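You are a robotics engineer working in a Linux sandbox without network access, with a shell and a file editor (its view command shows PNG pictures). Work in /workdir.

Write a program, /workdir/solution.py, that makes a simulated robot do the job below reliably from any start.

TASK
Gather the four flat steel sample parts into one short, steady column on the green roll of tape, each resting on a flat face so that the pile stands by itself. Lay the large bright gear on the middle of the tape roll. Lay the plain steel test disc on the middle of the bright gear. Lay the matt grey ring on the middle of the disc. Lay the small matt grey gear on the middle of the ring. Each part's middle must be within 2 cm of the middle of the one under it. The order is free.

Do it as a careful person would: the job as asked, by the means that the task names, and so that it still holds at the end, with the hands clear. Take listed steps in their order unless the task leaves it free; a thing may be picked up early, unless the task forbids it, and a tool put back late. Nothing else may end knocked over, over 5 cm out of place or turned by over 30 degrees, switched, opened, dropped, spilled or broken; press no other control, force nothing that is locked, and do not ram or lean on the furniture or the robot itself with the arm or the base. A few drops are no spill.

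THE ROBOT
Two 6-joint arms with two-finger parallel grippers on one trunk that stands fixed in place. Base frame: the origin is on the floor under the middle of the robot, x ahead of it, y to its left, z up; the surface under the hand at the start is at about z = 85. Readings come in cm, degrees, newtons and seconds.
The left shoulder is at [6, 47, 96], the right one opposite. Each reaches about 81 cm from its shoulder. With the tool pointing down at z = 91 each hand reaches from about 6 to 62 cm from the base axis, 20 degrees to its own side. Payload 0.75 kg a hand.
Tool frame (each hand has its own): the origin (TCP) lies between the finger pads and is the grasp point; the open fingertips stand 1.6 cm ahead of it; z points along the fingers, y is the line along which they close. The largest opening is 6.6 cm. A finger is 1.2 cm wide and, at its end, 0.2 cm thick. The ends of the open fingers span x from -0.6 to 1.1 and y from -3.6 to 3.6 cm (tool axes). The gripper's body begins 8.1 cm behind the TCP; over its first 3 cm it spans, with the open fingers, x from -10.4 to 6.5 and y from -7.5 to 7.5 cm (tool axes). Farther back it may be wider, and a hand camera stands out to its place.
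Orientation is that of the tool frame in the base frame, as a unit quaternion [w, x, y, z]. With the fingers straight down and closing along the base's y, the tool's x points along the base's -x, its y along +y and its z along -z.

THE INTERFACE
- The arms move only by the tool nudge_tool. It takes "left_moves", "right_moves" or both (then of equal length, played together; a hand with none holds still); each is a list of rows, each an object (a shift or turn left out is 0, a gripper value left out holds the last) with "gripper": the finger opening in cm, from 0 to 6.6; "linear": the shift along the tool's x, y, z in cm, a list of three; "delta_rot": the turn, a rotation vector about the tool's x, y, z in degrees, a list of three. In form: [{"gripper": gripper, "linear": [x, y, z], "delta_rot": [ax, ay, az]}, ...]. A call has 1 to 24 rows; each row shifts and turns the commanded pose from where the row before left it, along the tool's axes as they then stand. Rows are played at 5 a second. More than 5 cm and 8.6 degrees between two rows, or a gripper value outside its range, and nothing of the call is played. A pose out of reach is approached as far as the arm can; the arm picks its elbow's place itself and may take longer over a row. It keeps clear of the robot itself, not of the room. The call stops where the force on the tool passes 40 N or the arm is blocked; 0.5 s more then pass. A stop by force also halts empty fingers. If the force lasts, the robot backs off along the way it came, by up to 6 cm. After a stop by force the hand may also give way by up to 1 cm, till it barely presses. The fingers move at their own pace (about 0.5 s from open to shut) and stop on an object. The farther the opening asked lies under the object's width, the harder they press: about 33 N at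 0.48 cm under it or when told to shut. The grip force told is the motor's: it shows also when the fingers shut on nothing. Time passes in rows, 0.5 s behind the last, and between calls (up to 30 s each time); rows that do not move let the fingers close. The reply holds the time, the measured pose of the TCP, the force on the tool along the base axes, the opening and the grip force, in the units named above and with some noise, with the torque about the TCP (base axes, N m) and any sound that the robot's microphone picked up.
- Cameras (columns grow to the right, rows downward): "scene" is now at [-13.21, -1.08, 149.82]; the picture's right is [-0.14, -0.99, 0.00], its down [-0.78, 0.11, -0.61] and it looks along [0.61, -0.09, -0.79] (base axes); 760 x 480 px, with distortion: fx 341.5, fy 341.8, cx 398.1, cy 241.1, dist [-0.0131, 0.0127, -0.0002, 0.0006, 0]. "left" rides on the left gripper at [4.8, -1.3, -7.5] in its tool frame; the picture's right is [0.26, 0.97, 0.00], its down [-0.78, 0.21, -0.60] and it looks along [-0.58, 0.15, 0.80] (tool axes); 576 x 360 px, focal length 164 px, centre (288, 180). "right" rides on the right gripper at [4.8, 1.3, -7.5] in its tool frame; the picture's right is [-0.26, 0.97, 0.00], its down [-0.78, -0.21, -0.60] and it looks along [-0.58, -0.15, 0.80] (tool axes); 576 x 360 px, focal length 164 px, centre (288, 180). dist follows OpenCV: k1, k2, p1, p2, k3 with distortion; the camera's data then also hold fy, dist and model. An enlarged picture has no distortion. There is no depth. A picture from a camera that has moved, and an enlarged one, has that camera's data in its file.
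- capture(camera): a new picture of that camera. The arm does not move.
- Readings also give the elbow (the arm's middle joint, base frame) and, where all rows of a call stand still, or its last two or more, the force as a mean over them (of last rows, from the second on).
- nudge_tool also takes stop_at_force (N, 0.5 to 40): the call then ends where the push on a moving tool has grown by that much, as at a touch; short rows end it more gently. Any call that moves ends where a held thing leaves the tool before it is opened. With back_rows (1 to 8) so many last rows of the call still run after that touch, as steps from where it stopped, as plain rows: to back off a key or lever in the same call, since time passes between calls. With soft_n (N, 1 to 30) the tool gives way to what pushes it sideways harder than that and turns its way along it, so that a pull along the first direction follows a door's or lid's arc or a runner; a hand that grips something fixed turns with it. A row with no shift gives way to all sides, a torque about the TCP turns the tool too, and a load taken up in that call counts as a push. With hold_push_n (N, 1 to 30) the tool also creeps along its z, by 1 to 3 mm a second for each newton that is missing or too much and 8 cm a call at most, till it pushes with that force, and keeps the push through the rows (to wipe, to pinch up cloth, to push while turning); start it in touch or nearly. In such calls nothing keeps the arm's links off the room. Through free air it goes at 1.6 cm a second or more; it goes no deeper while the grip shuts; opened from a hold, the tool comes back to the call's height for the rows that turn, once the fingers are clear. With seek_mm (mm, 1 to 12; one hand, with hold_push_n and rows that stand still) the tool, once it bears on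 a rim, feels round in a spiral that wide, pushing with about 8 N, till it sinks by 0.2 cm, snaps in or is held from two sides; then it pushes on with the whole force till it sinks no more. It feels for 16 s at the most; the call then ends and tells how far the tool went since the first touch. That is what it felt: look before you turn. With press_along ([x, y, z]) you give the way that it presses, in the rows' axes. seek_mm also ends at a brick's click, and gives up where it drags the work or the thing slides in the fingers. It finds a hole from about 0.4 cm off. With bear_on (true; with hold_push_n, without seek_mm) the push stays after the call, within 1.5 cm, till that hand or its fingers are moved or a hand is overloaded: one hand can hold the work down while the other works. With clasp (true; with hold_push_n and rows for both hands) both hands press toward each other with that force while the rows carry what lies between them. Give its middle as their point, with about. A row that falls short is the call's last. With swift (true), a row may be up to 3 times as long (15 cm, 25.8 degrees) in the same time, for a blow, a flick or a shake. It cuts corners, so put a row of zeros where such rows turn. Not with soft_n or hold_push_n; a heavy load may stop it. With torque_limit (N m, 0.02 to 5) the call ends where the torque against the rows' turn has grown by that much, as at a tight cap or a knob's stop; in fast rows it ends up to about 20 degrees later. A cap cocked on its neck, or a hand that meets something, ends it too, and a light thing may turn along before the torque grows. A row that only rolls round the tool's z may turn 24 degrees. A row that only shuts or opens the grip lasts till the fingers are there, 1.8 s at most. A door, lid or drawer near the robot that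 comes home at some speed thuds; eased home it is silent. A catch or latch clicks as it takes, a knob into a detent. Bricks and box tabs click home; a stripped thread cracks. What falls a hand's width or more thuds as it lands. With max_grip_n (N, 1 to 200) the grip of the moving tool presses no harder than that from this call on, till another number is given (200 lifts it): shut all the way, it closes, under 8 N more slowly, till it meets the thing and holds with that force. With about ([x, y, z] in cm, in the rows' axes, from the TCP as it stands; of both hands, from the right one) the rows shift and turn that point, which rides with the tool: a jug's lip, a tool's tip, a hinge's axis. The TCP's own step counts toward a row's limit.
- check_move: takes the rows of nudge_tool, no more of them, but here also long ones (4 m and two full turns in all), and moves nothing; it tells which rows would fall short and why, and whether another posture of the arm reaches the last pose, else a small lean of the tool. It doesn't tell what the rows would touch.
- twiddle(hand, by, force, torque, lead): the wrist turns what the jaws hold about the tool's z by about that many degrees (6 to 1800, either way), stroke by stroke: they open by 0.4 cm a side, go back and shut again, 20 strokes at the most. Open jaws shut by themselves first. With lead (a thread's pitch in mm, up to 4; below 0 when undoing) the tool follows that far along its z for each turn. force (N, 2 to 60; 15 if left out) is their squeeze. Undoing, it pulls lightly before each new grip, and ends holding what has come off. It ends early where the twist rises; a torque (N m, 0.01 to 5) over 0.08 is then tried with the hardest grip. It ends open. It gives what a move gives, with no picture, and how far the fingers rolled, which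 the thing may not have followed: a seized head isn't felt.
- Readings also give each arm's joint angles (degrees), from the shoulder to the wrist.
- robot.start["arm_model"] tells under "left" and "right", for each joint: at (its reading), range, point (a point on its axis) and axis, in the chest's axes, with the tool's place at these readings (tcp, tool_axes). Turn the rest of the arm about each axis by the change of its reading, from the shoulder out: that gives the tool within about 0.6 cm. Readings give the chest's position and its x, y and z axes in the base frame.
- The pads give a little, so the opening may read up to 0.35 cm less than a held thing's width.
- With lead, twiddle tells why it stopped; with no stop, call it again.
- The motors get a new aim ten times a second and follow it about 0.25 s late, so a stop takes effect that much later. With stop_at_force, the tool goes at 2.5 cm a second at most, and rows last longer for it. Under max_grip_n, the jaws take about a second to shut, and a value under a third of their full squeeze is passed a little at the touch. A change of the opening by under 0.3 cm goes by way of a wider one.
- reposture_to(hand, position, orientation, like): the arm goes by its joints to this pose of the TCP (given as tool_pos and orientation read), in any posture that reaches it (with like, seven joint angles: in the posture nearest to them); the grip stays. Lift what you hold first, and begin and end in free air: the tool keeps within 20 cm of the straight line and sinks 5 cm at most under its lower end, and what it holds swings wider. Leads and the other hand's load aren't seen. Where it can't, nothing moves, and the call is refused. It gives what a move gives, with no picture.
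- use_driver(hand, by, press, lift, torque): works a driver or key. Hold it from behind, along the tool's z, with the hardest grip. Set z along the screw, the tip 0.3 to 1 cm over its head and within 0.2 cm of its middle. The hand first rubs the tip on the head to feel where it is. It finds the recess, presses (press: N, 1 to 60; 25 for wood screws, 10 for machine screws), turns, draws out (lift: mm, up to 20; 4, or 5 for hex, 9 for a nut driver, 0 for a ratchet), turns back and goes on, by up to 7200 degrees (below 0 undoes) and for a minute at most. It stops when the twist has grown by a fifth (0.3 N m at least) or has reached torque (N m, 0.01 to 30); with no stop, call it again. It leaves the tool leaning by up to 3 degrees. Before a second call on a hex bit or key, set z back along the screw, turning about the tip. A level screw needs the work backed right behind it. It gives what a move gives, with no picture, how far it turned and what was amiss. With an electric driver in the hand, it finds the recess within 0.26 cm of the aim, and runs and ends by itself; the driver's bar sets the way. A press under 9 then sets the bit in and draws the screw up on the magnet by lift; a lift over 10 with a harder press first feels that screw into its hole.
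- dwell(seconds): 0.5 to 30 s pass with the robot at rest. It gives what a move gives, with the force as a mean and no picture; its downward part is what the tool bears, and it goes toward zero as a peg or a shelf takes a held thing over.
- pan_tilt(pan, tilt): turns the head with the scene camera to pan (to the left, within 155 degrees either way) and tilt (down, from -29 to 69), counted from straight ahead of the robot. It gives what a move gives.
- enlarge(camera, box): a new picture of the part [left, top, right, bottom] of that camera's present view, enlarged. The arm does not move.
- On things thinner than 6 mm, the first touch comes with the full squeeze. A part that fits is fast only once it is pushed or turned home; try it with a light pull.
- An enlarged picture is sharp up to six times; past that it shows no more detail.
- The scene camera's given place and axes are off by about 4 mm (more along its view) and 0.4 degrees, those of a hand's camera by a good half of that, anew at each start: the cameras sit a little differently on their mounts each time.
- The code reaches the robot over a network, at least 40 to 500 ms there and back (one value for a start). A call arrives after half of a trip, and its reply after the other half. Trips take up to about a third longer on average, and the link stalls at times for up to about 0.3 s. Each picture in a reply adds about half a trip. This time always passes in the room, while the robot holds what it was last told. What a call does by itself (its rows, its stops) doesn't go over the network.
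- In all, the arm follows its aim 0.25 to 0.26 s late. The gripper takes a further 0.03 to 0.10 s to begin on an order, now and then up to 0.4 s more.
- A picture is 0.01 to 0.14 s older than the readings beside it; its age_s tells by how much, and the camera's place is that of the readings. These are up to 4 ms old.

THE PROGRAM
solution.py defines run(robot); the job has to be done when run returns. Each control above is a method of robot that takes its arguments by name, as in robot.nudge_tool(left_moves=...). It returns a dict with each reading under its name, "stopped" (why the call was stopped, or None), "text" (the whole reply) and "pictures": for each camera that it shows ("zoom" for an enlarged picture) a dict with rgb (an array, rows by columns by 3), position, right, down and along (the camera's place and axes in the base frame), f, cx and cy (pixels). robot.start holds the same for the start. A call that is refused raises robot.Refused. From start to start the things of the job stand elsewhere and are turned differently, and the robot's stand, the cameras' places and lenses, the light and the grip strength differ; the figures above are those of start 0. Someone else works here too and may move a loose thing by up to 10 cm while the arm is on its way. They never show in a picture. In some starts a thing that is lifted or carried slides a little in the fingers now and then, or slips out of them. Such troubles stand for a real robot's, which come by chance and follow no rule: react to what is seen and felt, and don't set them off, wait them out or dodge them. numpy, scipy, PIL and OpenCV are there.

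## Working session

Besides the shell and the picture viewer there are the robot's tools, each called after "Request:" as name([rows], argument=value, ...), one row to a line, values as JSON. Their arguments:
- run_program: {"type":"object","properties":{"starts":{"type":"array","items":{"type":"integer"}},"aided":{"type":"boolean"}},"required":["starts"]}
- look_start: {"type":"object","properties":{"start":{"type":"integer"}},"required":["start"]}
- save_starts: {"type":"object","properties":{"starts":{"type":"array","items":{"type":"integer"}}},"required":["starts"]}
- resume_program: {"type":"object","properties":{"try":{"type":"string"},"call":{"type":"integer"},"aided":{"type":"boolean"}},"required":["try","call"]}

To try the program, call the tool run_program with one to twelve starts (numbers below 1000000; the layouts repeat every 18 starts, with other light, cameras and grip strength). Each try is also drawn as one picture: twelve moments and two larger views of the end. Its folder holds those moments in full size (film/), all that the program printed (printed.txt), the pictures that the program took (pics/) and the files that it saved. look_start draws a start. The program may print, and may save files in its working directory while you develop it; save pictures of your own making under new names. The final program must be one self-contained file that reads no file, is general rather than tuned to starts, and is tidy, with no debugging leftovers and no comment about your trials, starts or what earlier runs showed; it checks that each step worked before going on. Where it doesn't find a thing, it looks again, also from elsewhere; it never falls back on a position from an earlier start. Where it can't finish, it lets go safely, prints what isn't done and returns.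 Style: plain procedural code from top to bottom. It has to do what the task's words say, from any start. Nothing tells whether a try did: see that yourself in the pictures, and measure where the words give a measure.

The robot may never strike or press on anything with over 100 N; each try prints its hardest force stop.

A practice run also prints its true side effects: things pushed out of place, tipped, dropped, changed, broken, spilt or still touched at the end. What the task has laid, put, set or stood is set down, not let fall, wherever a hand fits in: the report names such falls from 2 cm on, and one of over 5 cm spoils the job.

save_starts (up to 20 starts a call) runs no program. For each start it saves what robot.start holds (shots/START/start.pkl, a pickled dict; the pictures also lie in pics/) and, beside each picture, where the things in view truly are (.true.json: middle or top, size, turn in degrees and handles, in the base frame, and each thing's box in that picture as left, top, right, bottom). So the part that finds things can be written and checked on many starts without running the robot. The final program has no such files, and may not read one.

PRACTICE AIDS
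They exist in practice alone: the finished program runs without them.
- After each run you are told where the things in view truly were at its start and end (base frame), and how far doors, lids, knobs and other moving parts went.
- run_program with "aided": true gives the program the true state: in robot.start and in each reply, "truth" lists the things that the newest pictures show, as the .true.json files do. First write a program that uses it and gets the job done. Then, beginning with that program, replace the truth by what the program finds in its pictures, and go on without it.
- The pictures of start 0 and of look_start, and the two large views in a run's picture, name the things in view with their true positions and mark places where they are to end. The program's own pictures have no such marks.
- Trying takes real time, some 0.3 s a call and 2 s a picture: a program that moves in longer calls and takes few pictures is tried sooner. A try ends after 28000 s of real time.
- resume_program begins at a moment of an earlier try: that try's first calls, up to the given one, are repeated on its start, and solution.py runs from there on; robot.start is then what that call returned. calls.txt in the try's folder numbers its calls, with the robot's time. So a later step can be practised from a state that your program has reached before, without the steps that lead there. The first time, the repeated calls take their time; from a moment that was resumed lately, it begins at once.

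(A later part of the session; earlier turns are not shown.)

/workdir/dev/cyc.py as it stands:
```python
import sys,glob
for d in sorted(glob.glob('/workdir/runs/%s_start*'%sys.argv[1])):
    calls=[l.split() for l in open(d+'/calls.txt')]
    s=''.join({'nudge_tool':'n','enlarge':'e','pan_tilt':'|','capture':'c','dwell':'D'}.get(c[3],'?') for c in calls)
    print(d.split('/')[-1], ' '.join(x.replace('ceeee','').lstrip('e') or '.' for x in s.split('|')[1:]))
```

```bash
cd /workdir; sed -n 420,963p solution.py
```

```text
        middle = np.array([42, y, BENCH])
        cam = enlarged(robot, "scene", scene, cage(middle, span, 0, 0))
        found += scan(cam, middle, (span + 3, 30))
        clutter.append(clutter_in(cam, middle, (24, 18)))
    tapes = [thing for thing in found if thing["shape"] == "tape" and thing["quality"] > 0.42]
    if not tapes:
        return None
    place = max(tapes, key=lambda item: item["quality"])["place"]
    tape = locate(enlarged(robot, "scene", scene, cage(place, 6, 2, 4)), "tape", place, 1)
    parts = [part for part in distinct_parts(found) if not in_line(part, tape["place"], 3.5)]
    away = number_parts([part for part in parts if not in_line(part, tape["place"] + 2.5 * UP, 4)], memory)
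    pile, top = read_pile(tape, tuple(sorted(memory["let go"])), away)
    beside = number_parts([part for part in parts if not in_line(part, top["place"], 1.5)], memory)
    loose = {number: part for number, part in beside.items() if number not in pile}
    clutter = np.vstack(clutter)
    edge = front_edge(clutter)
    return dict(tape=tape["place"], pile=pile, top=top, loose=loose, edge=edge, scene=scene,
                clutter=clutter[clutter[:, 0] > edge + 1])


def stature(shape, axes):
    """How far a part's place is above its lowest point."""
    slope = np.radians(slope_of(axes))
    return SHAPES[shape]["radius"] * np.sin(slope) + SHAPES[shape]["height"] * max(np.cos(slope), 0)


def known_places(bench):
    column = np.linspace(bench["top"]["place"], bench["tape"], len(bench["pile"]) + 1)
    return list(column) + [part["place"] for part in bench["loose"].values()]


def find_resting(cam, shape, foot, reach, tilt, avoid):
    """A part near foot, tilted by up to tilt and with its lowest point at that height; None if there is none."""
    flat = locate(cam, shape, foot + stature(shape, LEVEL) * UP, reach, avoid=avoid)
    tilted = locate(cam, shape, foot + stature(shape, turn([tilt / 3, 0, 0])) * UP, reach, tilt=tilt, avoid=avoid)
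    part = tilted if slope_of(tilted["axes"]) > 6 and merit(tilted) > merit(flat) + 0.15 else flat
    half_hidden = part is flat and any(in_line(part, place, 6) for place in avoid)
    if merit(part) < (0.8 if half_hidden else 0.95):
        return None
    return dict(part, place=along_sight(cam["position"], part["place"], foot[2] + stature(shape, part["axes"])))


def look_closely(robot, bench, shape, foot, reach, tilt, avoid=()):
    cam = enlarged(robot, "scene", bench["scene"], cage(foot, reach + 3, 0, 3))
    return find_resting(cam, shape, foot, reach, tilt, avoid)


def look_by_head(robot, bench, shape, foot):
    """Look for a part in any pose, round the tape and round the place where it left the hand."""
    parts = [look_closely(robot, bench, shape, middle, reach, 90, known_places(bench))
             for middle, reach in ((at_height(bench["tape"], BENCH), 5.6), (foot, 9))]
    return max(filter(None, parts), key=merit, default=None)


def is_level(part):
    return slope_of(part["axes"]) < 1


def is_on_edge(axes):
    return slope_of(axes) > 70


# Moving the arms

def tool_pose(reply, hand):
    w, x, y, z = reply[hand + "_orientation"]
    return np.array(reply[hand + "_tool_pos"], float), Rotation.from_quat([x, y, z, w]).as_matrix()


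def forward(arm, joints):
    """The TCP's place and axes at these joint angles, and their change per degree."""
    model = arm["model"]
    origin, axes = arm["chest"]
    lines = []
    for index, angle in zip(JOINTS, joints):
        axis, point = unit(axes @ model["axis"][index]), origin + axes @ model["point"][index]
        lines.append((axis, point))
        swing = turn(axis * (angle - model["at"][index]))
        origin, axes = point + swing @ (origin - point), swing @ axes
    tcp = origin + axes @ model["tcp"]
    jacobian = np.array([np.r_[np.radians(np.cross(axis, tcp - point)), axis] for axis, point in lines]).T
    return tcp, turn(turn_of(axes @ np.transpose(model["tool_axes"]))), jacobian


def inverse(arm, tcp, axes, joints):
    for _ in range(5):
        place, lie, jacobian = forward(arm, joints)
        error = np.r_[tcp - place, turn_of(axes @ lie.T)]
        joints = joints + np.linalg.solve(jacobian.T @ jacobian + 1e-4 * np.eye(6), jacobian.T @ error)
    return joints


def note_pose(arm, tcp, axes):
    arm["joints"] = inverse(arm, tcp, axes, arm["joints"])
    arm["tip"], arm["axes"] = tcp + axes @ TIP, arm["skew"] @ axes


def note_reply(arm, reply):
    arm["joints"] = np.array(reply[arm["hand"] + "_joint angles"])[JOINTS]
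    arm["opening"] = reply[arm["hand"] + "_gripper_width"]
    note_pose(arm, *tool_pose(reply, arm["hand"]))


def new_arm(start, hand):
    tcp, axes = tool_pose(start, hand)
    cam, model = start["pictures"][hand], start["arm_model"][hand]
    chest = np.array(start["chest position"]), np.transpose(start["chest axes"])
    arm = dict(hand=hand, model=model, chest=chest, shoulder=chest[0] + chest[1] @ model["point"][1],
               aim=(tcp, FINGERS_DOWN), lag_up=FRICTION_LAG.copy(), lag_down=-FRICTION_LAG, skew=LEVEL, camera=cam,
               mount=((cam["position"] - tcp) @ axes, axes.T @ camera_axes(cam)), mount_error=np.zeros(3),
               calibrated=False)
    note_reply(arm, start)
    return arm


def play(robot, arm, rows):
    """Play rows; False if they were refused or cut short, or if the hand is not where they should have taken it."""
    for first in range(0, len(rows), 24):
        try:
            reply = robot.nudge_tool(**{arm["hand"] + "_moves": rows[first:first + 24]})
            stopped = reply["stopped"] or "out of reach" in reply["text"]
        except robot.Refused:
            reply, stopped = robot.dwell(seconds=0.5), True
        if stopped:
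            break
    note_reply(arm, reply)
    (tcp, axes), (goal, lie) = tool_pose(reply, arm["hand"]), arm["aim"]
    if stopped or np.linalg.norm(tcp - goal) > 4 or np.linalg.norm(turn_of(lie.T @ axes)) > 10:
        arm["aim"] = tcp, axes
        return False
    return True


def rows_to(arm, joints):
    (start, lie), (tcp, axes) = arm["aim"], forward(arm, joints)[:2]
    swing = turn_of(lie.T @ axes)
    count = 1 + int(max(np.linalg.norm(tcp - start) / 4.8, np.linalg.norm(swing) / 8.3))
    arm["aim"] = tcp, axes
    return [dict(linear=((tcp - start) / count @ lie @ turn(swing * k / count)).tolist(),
                 delta_rot=(swing / count).tolist()) for k in range(count)]


def sag(joints):
    """What must be added to the joint angles to make up for the arm's weight."""
    return np.array([0, -0.1 - 0.02 * joints[1], 0.1, 0, -0.95, 0])


def move(robot, arm, poses, pace=2.5):
    """Take the fingertips through the poses, leading each joint by what its friction holds it back."""
    path, tip, axes = [arm["joints"]], arm["tip"], arm["axes"]
    for goal, lie in poses:
        swing = turn_of(lie @ axes.T)
        count = 1 + int(max(np.linalg.norm(goal - tip) / pace, np.linalg.norm(swing) / 6))
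        for share in np.arange(1, count + 1) / count:
            read = arm["skew"].T @ turn(share * swing) @ axes
            path.append(inverse(arm, tip + share * (goal - tip) - read @ TIP, read, path[-1]))
        tip, axes = goal, lie
    path = [joints + sag(joints) for joints in path]
    rest = (arm["lag_up"] + arm["lag_down"]) / 2
    rows, run, lead = [], np.zeros(6), rest
    for before, after in zip(path, path[1:]):
        run = np.where(run * (after - before) < 0, 0, run) + after - before
        lead = np.where(run > 0.04, arm["lag_up"], np.where(run < -0.04, arm["lag_down"], lead))
        rows += (rows_to(arm, before + lead) if not rows else []) + rows_to(arm, after + lead)
    if not play(robot, arm, rows + [{}] * 3 + rows_to(arm, path[-1] + rest)):
        return False
    short = np.clip(path[-1] - sag(arm["joints"]) - arm["joints"], -0.8, 0.8) * (FRICTION_LAG > 0)
    arm["lag_up"] = arm["lag_up"] + 0.5 * short * (run > 0.04)
    arm["lag_down"] = arm["lag_down"] + 0.5 * short * (run < -0.04)
    return True


def set_fingers(robot, arm, opening):
    play(robot, arm, [dict(gripper=opening), {}, {}])


def is_holding(arm):
    return 3.0 < arm["opening"] < 4.5


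def bend_elbow(robot, arm):
    """Draw a nearly straight arm in by its joints, since rows would whip its elbow round."""
    tcp, axes = arm["aim"]
    tcp = tcp + 5 * backwards(arm, tcp)
    x, y, z, w = Rotation.from_matrix(axes).as_quat().tolist()
    try:
        reply = robot.reposture_to(hand=arm["hand"], position=tcp.tolist(), orientation=[w, x, y, z],
                                   like=np.insert(arm["joints"], 2, 0).tolist())
    except robot.Refused:
        return
    note_reply(arm, reply)
    arm["aim"] = tool_pose(reply, arm["hand"]) if reply["stopped"] else (tcp, axes)


def park(robot, arm):
    """Take the hand up and out to its own side."""
    if stretch(arm, arm["tip"], arm["axes"]) > FULL_STRETCH + 1:
        bend_elbow(robot, arm)
    spot = np.array([40, 0.94 * arm["shoulder"][1], BENCH + 14])
    for _ in range(4):
        raised = at_height(arm["tip"], max(arm["tip"][2], BENCH + HEIGHTS.sum() + 2.5))
        if move(robot, arm, [(raised, arm["axes"]), (spot, leaning(0, LEANS[0]))], pace=3.5):
            return


# The hand cameras

def hand_picture(robot, arm, points):
    offset, lie = arm["mount"]
    seat = offset - arm["mount_error"] - TIP
    cam = moved_camera(arm["camera"], arm["tip"] + arm["axes"] @ seat, arm["axes"] @ lie)
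    cam = enlarged(robot, arm["hand"], cam, points)
    axes = camera_axes(cam) @ lie.T
    note_pose(arm, cam["position"] - axes @ offset, axes)
    return moved_camera(cam, arm["tip"] + arm["axes"] @ seat, arm["axes"] @ lie)


def finger_outline(opening):
    """Points and tangents of the fingertips' edges, in tool axes from TIP."""
    edges = np.array([[(-0.97, 0, 0), (0, 0, 0)], [(-0.97, 0, 0), (-1.67, 0.19, -2)],
                      [(0.075, 0.42, -0.4), (0.34, 1.09, -1.8)]]) + (0, opening / 2, 0)
    edges = np.vstack([edges, edges * (1, -1, 1)])
    shares = np.linspace(0.1, 0.9, 12)
    points = np.vstack([edges[:, 0] + share * (edges[:, 1] - edges[:, 0]) for share in shares])
    return points, np.tile(unit(edges[:, 1] - edges[:, 0]), (len(shares), 1))


def calibrate(robot, arm):
    """Find how the camera sits on its mount from where it sees the fingertips."""
    points, tangents = finger_outline(arm["opening"])
    cam = hand_picture(robot, arm, arm["tip"] + 1.15 * points @ arm["axes"].T)
    guesses = [arm["tip"] + arm["axes"] @ shift for shift in itertools.product((-0.3, 0, 0.3), repeat=3)]
    fits = [refine(cam, points, tangents, guess, arm["axes"], (1, 1, 1, 0.01, 0.01, 0.01)) for guess in guesses]
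    best = max(fits, key=lambda fit: fit["quality"])
    if best["quality"] > 0.6:
        arm.update(mount_error=(best["place"] - arm["tip"]) @ arm["axes"], calibrated=True)


def sight(arm, cam, thing, reach, correct=True):
    """A thing as the hand camera sees it, or None. A level thing's apparent slope corrects the hand's."""
    tilt, spread = (8, 3) if reach > 2 else (8, 1) if reach > 1.2 else (4, 1)
    fit = locate(cam, thing["shape"], thing["place"], reach, thing["axes"], tilt, spread)
    fix = levelling(fit["axes"][:, 2]) if correct and is_level(thing) else LEVEL
    if merit(fit) < (1.05 if thing["shape"] == "tape" else 0.9) or slope_of(fix @ arm["skew"]) > 12:
        return None
    arm["skew"], arm["axes"] = fix @ arm["skew"], fix @ arm["axes"]
    place = arm["tip"] + fix @ (fit["place"] - arm["tip"])
    return dict(thing, place=place, axes=thing["axes"] if is_level(thing) else fit["axes"])


def shows_face(arm, part, tip, axes):
    """Whether the hand camera, with the fingertips there, sees enough of a part's face to judge its distance."""
    view = unit(tip + axes @ (arm["mount"][0] - TIP) - part["place"]) @ part["axes"][:, 2]
    return is_level(part) or (abs(view) if is_on_edge(part["axes"]) else view) > FACE_ON


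def view_tape(robot, arm, bench, axes, distance):
    """Point the fingers at the pile from that far away; returns the tape as the hand camera sees it, or None."""
    if not move(robot, arm, [(bench["top"]["place"] - distance * axes[:, 2], axes)], pace=3.5):
        return None
    cam = hand_picture(robot, arm, cage(bench["tape"], 7, 2, 0))
    return sight(arm, cam, dict(shape="tape", place=bench["tape"], axes=LEVEL), 4)


def look_by_hand(robot, arm, bench, shape):
    """Look round the tape and behind it with a hand camera, for a part that the head camera misses."""
    tape, known, part = bench["tape"], known_places(bench), None
    seen = view_tape(robot, arm, bench, facing(arm, tape, LEANS[0]), 13)
    if seen:
        wide, close = (hand_picture(robot, arm, cage(seen["place"], radius, 2, 0)) for radius in (13, 8))
        for cam in (wide, close):
            cam["position"] = cam["position"] + tape - seen["place"]
        lying = [thing for thing in distinct_parts(scan(wide, tape, (22, 22)))
                 if thing["shape"] == shape and not any(in_line(thing, place, 2.5) for place in known)]
        part = lying[0] if lying else find_resting(close, shape, at_height(tape + (3, 0, 0), BENCH), 4.5, 90, known)
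    park(robot, arm)
    return part


def find_part(robot, arms, bench, memory, number):
    """A loose part: where the survey saw it, else where it left the hand, else as seen from the sides."""
    shape, part = COLUMN[number], bench["loose"].get(number)
    if part:
        return look_closely(robot, bench, shape, at_height(part["place"], BENCH), 1, 32) or part
    # After each pick that came to nothing another camera gets the first look.
    for arm in np.roll([None] + arms, -memory["empty picks"]):
        if arm and "shine" in memory:
            part = look_by_hand(robot, arm, bench, shape)
        elif number in memory["let go"]:
            part = look_by_head(robot, bench, shape, memory["let go"][number])
        if part:
            return part
    return None


# Planning a grasp

def stretch(arm, tip, axes):
    """How far the wrist is from the shoulder."""
    length = np.linalg.norm(np.subtract(arm["model"]["tcp"], arm["model"]["point"][5]))
    return np.linalg.norm(tip - axes @ (TIP + length * UP) - arm["shoulder"])


def hand_points():
    """Points on the open fingers, the camera and the gripper's body, in tool axes from TIP."""
    points = []
    for side in (-1, 1):
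        for back in np.arange(0, 10, 0.75):
            for x in (min(0.2 * back, 2), -0.5, max(-1 - 0.35 * back, -3.5)):
                points += [(x, side * y, -back) for y in (OPEN / 2, min(OPEN / 2 + 0.25 + 0.5 * back, 7.5))]
        points += [(x, side * y, z) for x in (2.5, 4, 5.7) for y in (0, 1.5, 3) for z in (-8.3, -9.7, -12)]
    return np.array(points)


def grip_point(part, axes):
    """Where the fingertips take a part."""
    place, height = part["place"], SHAPES[part["shape"]]["height"]
    if not is_level(part):
        return place - height / 2 * part["axes"][:, 2] + axes @ (0.45, 0, 0.5)
    return place - min(0.75, height if place[2] - height < BENCH + 1.3 else 0.65 * height) * UP


def clearance(bench, tip, axes):
    """How much room the open hand has round the part that it is about to take."""
    points = tip + hand_points() @ axes.T
    others = bench["clutter"][apart(bench["clutter"], tip) > 3.8]
    gaps = [np.hypot(cKDTree(others[:, :2]).query(points[:, :2])[0], np.maximum(points[:, 2] - BENCH - 2.2, 0))]
    if tip[2] < bench["tape"][2]:
        for radius, top in ((3.1, bench["tape"]), (2.4, bench["top"]["place"])):
            gaps.append(np.maximum(apart(points, top) - radius, points[:, 2] - top[2]) - 0.3)
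    return np.min(gaps)


def facing(arm, place, lean, swing=0):
    return leaning(bearing(place - arm["shoulder"]) + swing, lean)


def backwards(arm, place):
    return unit(at_height(arm["shoulder"] - place, 0))


def goal_stretch(arm, goal, lean):
    return stretch(arm, goal + 3 * UP, facing(arm, goal, lean))


def plan_grasp(arms, bench, part, goal, side):
    """The arm and hand axes that reach both the part and the goal with most room for the fingers."""
    place = part["place"]
    plans = []
    for arm, lean, swing in itertools.product(arms, LEANS, range(-60, 61, 10)):
        axes = facing(arm, place, lean, swing)
        longest = max(stretch(arm, place + 5 * UP, axes), goal_stretch(arm, goal, lean))
        if stretch(arm, place, axes) > LEAST_STRETCH and longest < FULL_STRETCH:
            strain = 0.3 * max(longest - EASY_STRETCH, 0) + 0.01 * longest + 0.04 * lean + 0.012 * abs(swing - side)
            room = min(clearance(bench, grip_point(part, axes), axes), 1.2)
            askew = abs(axes[:, 1] @ part["axes"][:, 2])
            plans.append((strain - 1.5 * room + 6 * askew, arm, axes))
    return min(plans, key=lambda plan: plan[0])[1:] if plans else None


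def free_spot(arms, arm, bench, lean):
    """A clear spot on the bench, well away from the tape, from which some arm can reach the pile."""
    goal = bench["top"]["place"]
    builders = [other for other in arms if goal_stretch(other, goal, LEANS[-1]) < FULL_STRETCH]
    options = []
    for x, y in itertools.product(bench["edge"] + np.arange(5, 21, 2), range(-36, 37, 2)):
        spot = np.array([x, y, BENCH])
        if 25 < goal_stretch(arm, spot + 3 * UP, lean) < EASY_STRETCH:
            beyond = min((goal_stretch(other, spot + 3 * UP, LEANS[-2]) for other in builders), default=0)
            cost = 4 * max(7 - apart(bench["clutter"], spot).min(), 0) + 2 * max(beyond - EASY_STRETCH, 0)
            way = apart(np.linspace(arm["tip"], spot), goal)
            cost += max(18 - way[-1], 0) + 5 * max(8 - way.min(), 0) + 0.05 * apart(spot, arm["tip"])
            options.append((cost, spot))
    return min(options, key=lambda option: option[0])[1]


# Picking and laying

def pick(robot, arm, bench, part, axes):
    """Close the fingers on a part; returns what is known of it in the hand, or None."""
    # The pile can hide a part beside it, and the fingers a tilted one; then the last sight of it holds.
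    beside_pile = 3 < apart(part["place"], bench["tape"]) < 7
    may_hide = beside_pile or not is_level(part)
    landmark = view_tape(robot, arm, bench, axes, 5) if beside_pile else None
    seen = landmark and dict(part, place=part["place"] + landmark["place"] - bench["tape"])
    hover = at_height(part["place"], max(part["place"][2] + 5, BENCH + 6.6))
    if not move(robot, arm, [(hover, axes)], pace=3.5):
        return None
    if not arm["calibrated"]:
        calibrate(robot, arm)
    for reach, above in [(3.0, 2.6), (1.5, 1.1)] + [(1.0, 0)] * 4:
        if not seen or shows_face(arm, seen, arm["tip"], axes):
            cam = hand_picture(robot, arm, cage((seen or part)["place"], 2.3 + reach, 1.2, 0))
            seen = sight(arm, cam, seen or part, reach, correct=reach < 3) or (seen if may_hide else None)
        if not seen or seen["place"][2] - stature(seen["shape"], seen["axes"]) < BENCH - 1.4:
            return None
        grip = grip_point(seen, axes)
        if abs(grip[2] - arm["tip"][2]) < 0.12 and apart(grip, arm["tip"]) < 0.22:
            break
        if not move(robot, arm, [(grip + above * UP, axes)], pace=1 if above else 0.7):
            return None
    set_fingers(robot, arm, 0)
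    if not is_holding(arm):
        return None
    return dict(shape=part["shape"], offset=(seen["place"] - arm["tip"]) @ arm["axes"] * (1, 0, 1),
                axes=arm["axes"].T @ part["axes"], height_error=np.clip(seen["place"][2] - part["place"][2], -1, 1))


def held_place(arm, held):
    return arm["tip"] + arm["axes"] @ held["offset"]


def hang_of(arm, held):
    return stature(held["shape"], arm["axes"] @ held["axes"]) + held["height_error"]


def carry(robot, arm, held, foot, above):
    """Lift the held part, carry it low over the bench and raise it over the place where it is to stand."""
    hang = hang_of(arm, held)
    start, end = held_place(arm, held), foot + (hang + above) * UP
    low = max(start[2] + 1.5, BENCH + hang + 3.2)
    swing = bearing(foot - arm["shoulder"]) - bearing(arm["axes"][:, 2])
    way = max(apart(start, end), 0.1)
    poses = []
    for left in sorted({way, min(way, 11), min(way, 7), 0}, reverse=True):
        axes = turn([0, 0, swing * (1 - left / way)]) @ arm["axes"]
        place = at_height(end + (start - end) * left / way, np.interp(left, (7, 11), (max(low, end[2]), low)))
        poses.append((place - axes @ held["offset"], axes))
    return move(robot, arm, poses + [(end - axes @ held["offset"], axes)], pace=1.8) and is_holding(arm)


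def look_at_load(robot, arm, held, tape, reach):
    """Note how the part sits in the fingers; returns the tape as seen under it, or None."""
    place = held_place(arm, held)
    both = np.vstack([cage(tape["place"], 3.1 + reach / 2, 1.9, 0), cage(place, 2.6, 1.2, 0.3)])
    cam = hand_picture(robot, arm, both)
    fit = locate(cam, held["shape"], place, 1.0, arm["axes"] @ held["axes"], tilt=8, spread=1)
    if merit(fit) > 1:
        held.update(offset=(fit["place"] - arm["tip"]) @ arm["axes"], axes=arm["axes"].T @ fit["axes"])
    return sight(arm, cam, tape, reach)


def lay(robot, arm, held, bench, top):
    """Lower the held part onto the pile by sight; True once it sits there."""
    rise = (top - bench["tape"]) * (0.5, 0.5, 1)
    tape = dict(shape="tape", place=bench["tape"] + held["height_error"] * UP, axes=LEVEL)
    # Over a tall pile the camera sees the whole tape only from a little way back.
    back = backwards(arm, top)
    reach, above, misses = 3.0, 2.5, 0
    if not carry(robot, arm, held, top + 0.6 * rise[2] * back, above):
        return False
    axes, trim = arm["axes"], np.zeros(3)
    for _ in range(12):
        seen = look_at_load(robot, arm, held, tape, reach)
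        place = held_place(arm, held)
        if seen:
            tape, reach = seen, 1.2
            seat = tape["place"] + rise + SHAPES[held["shape"]]["height"] * UP
            gap, centred = place[2] - seat[2], apart(place, seat) < 0.55
            if centred and gap < (0.5 if above < 0 else 0.15):
                return True
            above = max(0.55 * gap - 0.45, -0.15) if centred else max(0.6 * gap, 0.8)
            axes = levelling(axes @ held["axes"][:, 2]) @ axes
            tip = seat + above * UP - axes @ held["offset"]
        else:
            tip, reach, misses = arm["tip"] + back + 0.3 * UP, 3.0, misses + 1
        if misses > 2 or not move(robot, arm, [(tip + trim, axes)], pace=0.5) or not is_holding(arm):
            return False
        trim = np.clip(trim + (tip - arm["tip"]) * (0.4, 0.4, 0), -0.6, 0.6)
    return False


def set_aside(robot, arms, arm, held, bench):
    """Lower the held part onto a free spot of the bench; one that is on edge is tipped so that it settles flat."""
    tipping = LEANS[0] if is_on_edge(arm["axes"] @ held["axes"]) else 0
    spot = free_spot(arms, arm, bench, 180 - slope_of(arm["axes"]) - tipping)
    for _ in range(2):
        if is_holding(arm) and carry(robot, arm, held, spot, 3.0):
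            axes = arm["axes"] @ turn([0, tipping, 0])
            for above in (1.0, -0.25):
                sink = held_place(arm, held)[2] - hang_of(arm, held) - spot[2] - above
                move(robot, arm, [(arm["tip"] - sink * UP, axes)], pace=0.5)
            return


# The job

def next_job(robot, arms, bench, memory):
    """The number of the part to take next, that part if it is found, and what it is to be laid on."""
    pile, top = bench["pile"], bench["top"]
    if merit(top) < 0.95:
        for number in sorted(memory["let go"].keys() - bench["loose"].keys(), reverse=True):
            part = look_closely(robot, bench, COLUMN[number], bench["tape"], 4, 48)
            if part:
                return number, part, None
        return 1, None, None
    if pile and pile[-1] != len(pile):
        return pile[-1], top, None
    if apart(top["place"], bench["tape"]) > OFF_CENTRE[len(pile)]:
        return pile[-1], top, at_height(bench["tape"], top["place"][2] - HEIGHTS[pile[-1]])
    number = len(pile) + 1
    part = find_part(robot, arms, bench, memory, number) if number < len(COLUMN) else None
    return number, part, top["place"] if part and is_level(part) else None


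def run(robot):
    arms = [new_arm(robot.start, hand) for hand in ("left", "right")]
    for arm in arms:
        park(robot, arm)
        calibrate(robot, arm)
    memory = {"let go": {}, "empty picks": 0}
    attempts = [0] * len(COLUMN)
    stacked, misses = 0, 0
    while misses < len(VIEWS):
        bench = look_at_bench(robot, memory, VIEWS[misses])
        misses += 1
        if not bench:
            continue
        number, part, goal = next_job(robot, arms, bench, memory)
        stacked = sum(level == found < number for level, found in enumerate(bench["pile"], 1))
        if number == len(COLUMN) or attempts[number] == 12:
            break
        side = SIDES[attempts[number] % len(SIDES)]
        plan = part and goal is not None and plan_grasp(arms, bench, part, goal, side)
        if part and not plan:
            goal, plan = None, plan_grasp(arms, bench, part, part["place"], side)
        if not plan:
            continue
        misses = 0
        attempts[number] += 1
        arm, axes = plan
        held = pick(robot, arm, bench, part, axes)
        laid = held and goal is not None and lay(robot, arm, held, bench, goal)
        if held and not laid:
            set_aside(robot, arms, arm, held, bench)
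        if held:
            memory["let go"][number] = at_height(arm["tip"], BENCH)
        memory["empty picks"] = 0 if held else memory["empty picks"] + 1
        set_fingers(robot, arm, OPEN)
        park(robot, arm)
    if stacked == len(NAMES):
        print("The column stands on the tape.")
    else:
        print("Not done; still to be laid on the column:", ", ".join(NAMES[stacked:]))
```

View /workdir/runs/037_start216/film.png

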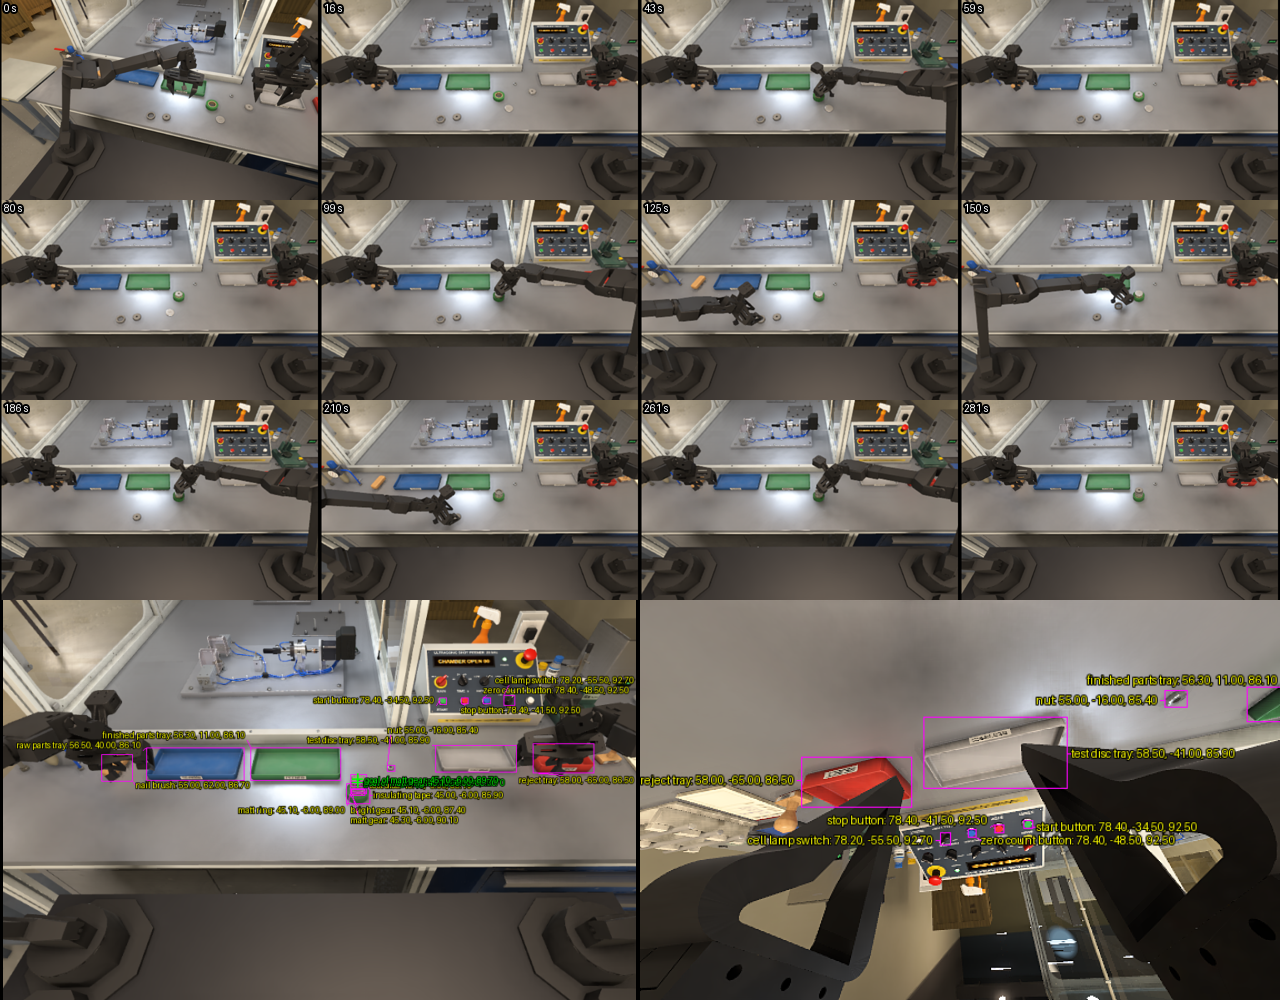

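```bash
cd /workdir/runs/037_start216; ls; ls film; cat printed.txt; sed -n 62,140p calls.txt; ls pics | head -150 | tr '\n' ' '
```

```text
calls.txt
film
film.png
pics
printed.txt
solution.py
00_0s.png
01_16s.png
02_43s.png
03_59s.png
04_80s.png
05_99s.png
06_125s.png
07_150s.png
08_186s.png
09_210s.png
10_261s.png
11_281s.png
The column stands on the tape.
62 102.1 s nudge_tool
63 102.3 s enlarge
64 105.0 s nudge_tool
65 105.3 s enlarge
66 107.5 s nudge_tool
67 107.9 s enlarge
68 109.7 s nudge_tool
69 114.4 s nudge_tool
70 115.7 s pan_tilt
71 115.9 s capture
72 116.3 s enlarge
73 118.0 s enlarge
74 119.6 s enlarge
75 120.7 s enlarge
76 121.2 s enlarge
77 125.1 s nudge_tool
78 125.4 s enlarge
79 128.3 s nudge_tool
80 128.6 s enlarge
81 131.2 s nudge_tool
82 131.5 s enlarge
83 133.9 s nudge_tool
84 134.2 s enlarge
85 136.6 s nudge_tool
86 136.8 s enlarge
87 139.2 s nudge_tool
88 139.5 s enlarge
89 141.9 s nudge_tool
90 143.5 s nudge_tool
91 148.3 s nudge_tool
92 150.1 s nudge_tool
93 155.1 s nudge_tool
94 156.3 s pan_tilt
95 156.6 s capture
96 157.0 s enlarge
97 158.6 s enlarge
98 160.3 s enlarge
99 161.4 s enlarge
100 162.0 s enlarge
101 167.4 s nudge_tool
102 167.7 s enlarge
103 170.7 s nudge_tool
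104 170.9 s enlarge
105 173.4 s nudge_tool
106 173.6 s enlarge
107 176.0 s nudge_tool
108 176.3 s enlarge
109 178.1 s nudge_tool
110 182.1 s nudge_tool
111 182.3 s enlarge
112 185.6 s nudge_tool
113 185.8 s enlarge
114 188.3 s nudge_tool
115 188.6 s enlarge
116 190.4 s nudge_tool
117 195.0 s nudge_tool
118 196.3 s pan_tilt
119 196.5 s capture
120 196.9 s enlarge
121 198.5 s enlarge
122 200.2 s enlarge
123 201.3 s enlarge
124 201.8 s enlarge
125 206.4 s nudge_tool
126 206.7 s enlarge
127 210.3 s nudge_tool
128 210.6 s enlarge
129 213.2 s nudge_tool
130 213.5 s enlarge
131 216.1 s nudge_tool
132 216.4 s enlarge
133 218.2 s nudge_tool
134 222.6 s nudge_tool
135 224.3 s nudge_tool
136 229.1 s nudge_tool
137 230.4 s pan_tilt
138 230.7 s capture
139 231.0 s enlarge
140 232.5 s enlarge
000_left.json 000_left.png 000_right.json 000_right.png 000_scene.json 000_scene.png 002_zoom.json 002_zoom.png 005_zoom.json 005_zoom.png 007_scene.json 007_scene.png 008_zoom.json 008_zoom.png 009_zoom.json 009_zoom.png 010_zoom.json 010_zoom.png 011_zoom.json 011_zoom.png 013_zoom.json 013_zoom.png 015_zoom.json 015_zoom.png 018_zoom.json 018_zoom.png 020_zoom.json 020_zoom.png 023_zoom.json 023_zoom.png 027_zoom.json 027_zoom.png 029_zoom.json 029_zoom.png 032_zoom.json 032_zoom.png 034_zoom.json 034_zoom.png 039_scene.json 039_scene.png 040_zoom.json 040_zoom.png 041_zoom.json 041_zoom.png 042_zoom.json 042_zoom.png 043_zoom.json 043_zoom.png 044_zoom.json 044_zoom.png 047_zoom.json 047_zoom.png 050_zoom.json 050_zoom.png 055_scene.json 055_scene.png 056_zoom.json 056_zoom.png 057_zoom.json 057_zoom.png 058_zoom.json 058_zoom.png 059_zoom.json 059_zoom.png 060_zoom.json 060_zoom.png 063_zoom.json 063_zoom.png 066_zoom.json 066_zoom.png 069_zoom.json 069_zoom.png 071_zoom.json 071_zoom.png 075_zoom.json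 075_zoom.png 077_zoom.json 077_zoom.png 080_zoom.json 080_zoom.png 082_zoom.json 082_zoom.png 087_scene.json 087_scene.png 088_zoom.json 088_zoom.png 089_zoom.json 089_zoom.png 090_zoom.json 090_zoom.png 091_zoom.json 091_zoom.png 092_zoom.json 092_zoom.png 095_zoom.json 095_zoom.png 097_zoom.json 097_zoom.png 099_zoom.json 099_zoom.png 102_zoom.json 102_zoom.png 104_zoom.json 104_zoom.png 106_zoom.json 106_zoom.png 115_scene.json 115_scene.png 116_zoom.json 116_zoom.png 117_zoom.json 117_zoom.png 118_zoom.json 118_zoom.png 119_zoom.json 119_zoom.png 120_zoom.json 120_zoom.png 123_zoom.json 123_zoom.png 125_zoom.json 125_zoom.png 127_zoom.json 127_zoom.png 129_zoom.json 129_zoom.png 133_zoom.json 133_zoom.png 136_zoom.json 136_zoom.png 138_zoom.json 138_zoom.png 143_scene.json 143_scene.png 144_zoom.json 144_zoom.png 145_zoom.json 145_zoom.png 146_zoom.json 146_zoom.png 147_zoom.json 147_zoom.png 148_zoom.json 148_zoom.png 150_zoom.json 150_zoom.png 153_zoom.json 153_zoom.png 155_zoom.json 155_zoom.png 
```

View /workdir/runs/037_start216/film/07_150s.png

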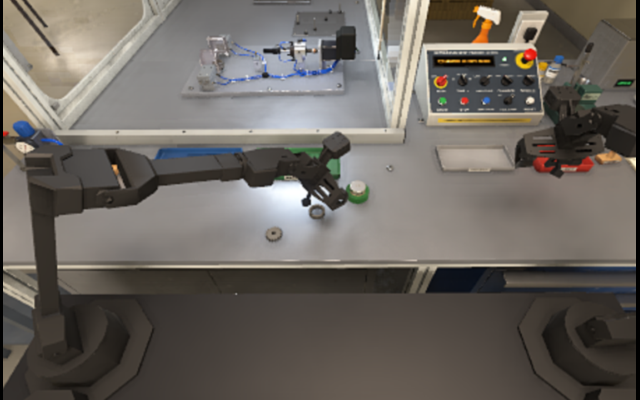

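```bash
cd /workdir/dev; (python3 cyc.py 036; python3 cyc.py 037) | python3 -c "
import sys
s=a=ns=na=0
for l in sys.stdin:
    w=l.split()
    k=sum(c.endswith('nnnn') for c in w[1:]); m=sum(c in('nenn','nenenn') for c in w[1:])
    assert len(w)-2-k-m==4,l
    s+=k;a+=m;ns+=k>0;na+=m>0
print('lost in carry',s,'in',ns,'tries; abandoned picks',a,'in',na)
"; cmp /workdir/solution.py /workdir/runs/037_start216/solution.py && cmp /workdir/solution.py /workdir/runs/036_start200/solution.py && echo identical
```

```text
lost in carry 12 in 9 tries; abandoned picks 9 in 9
identical
```

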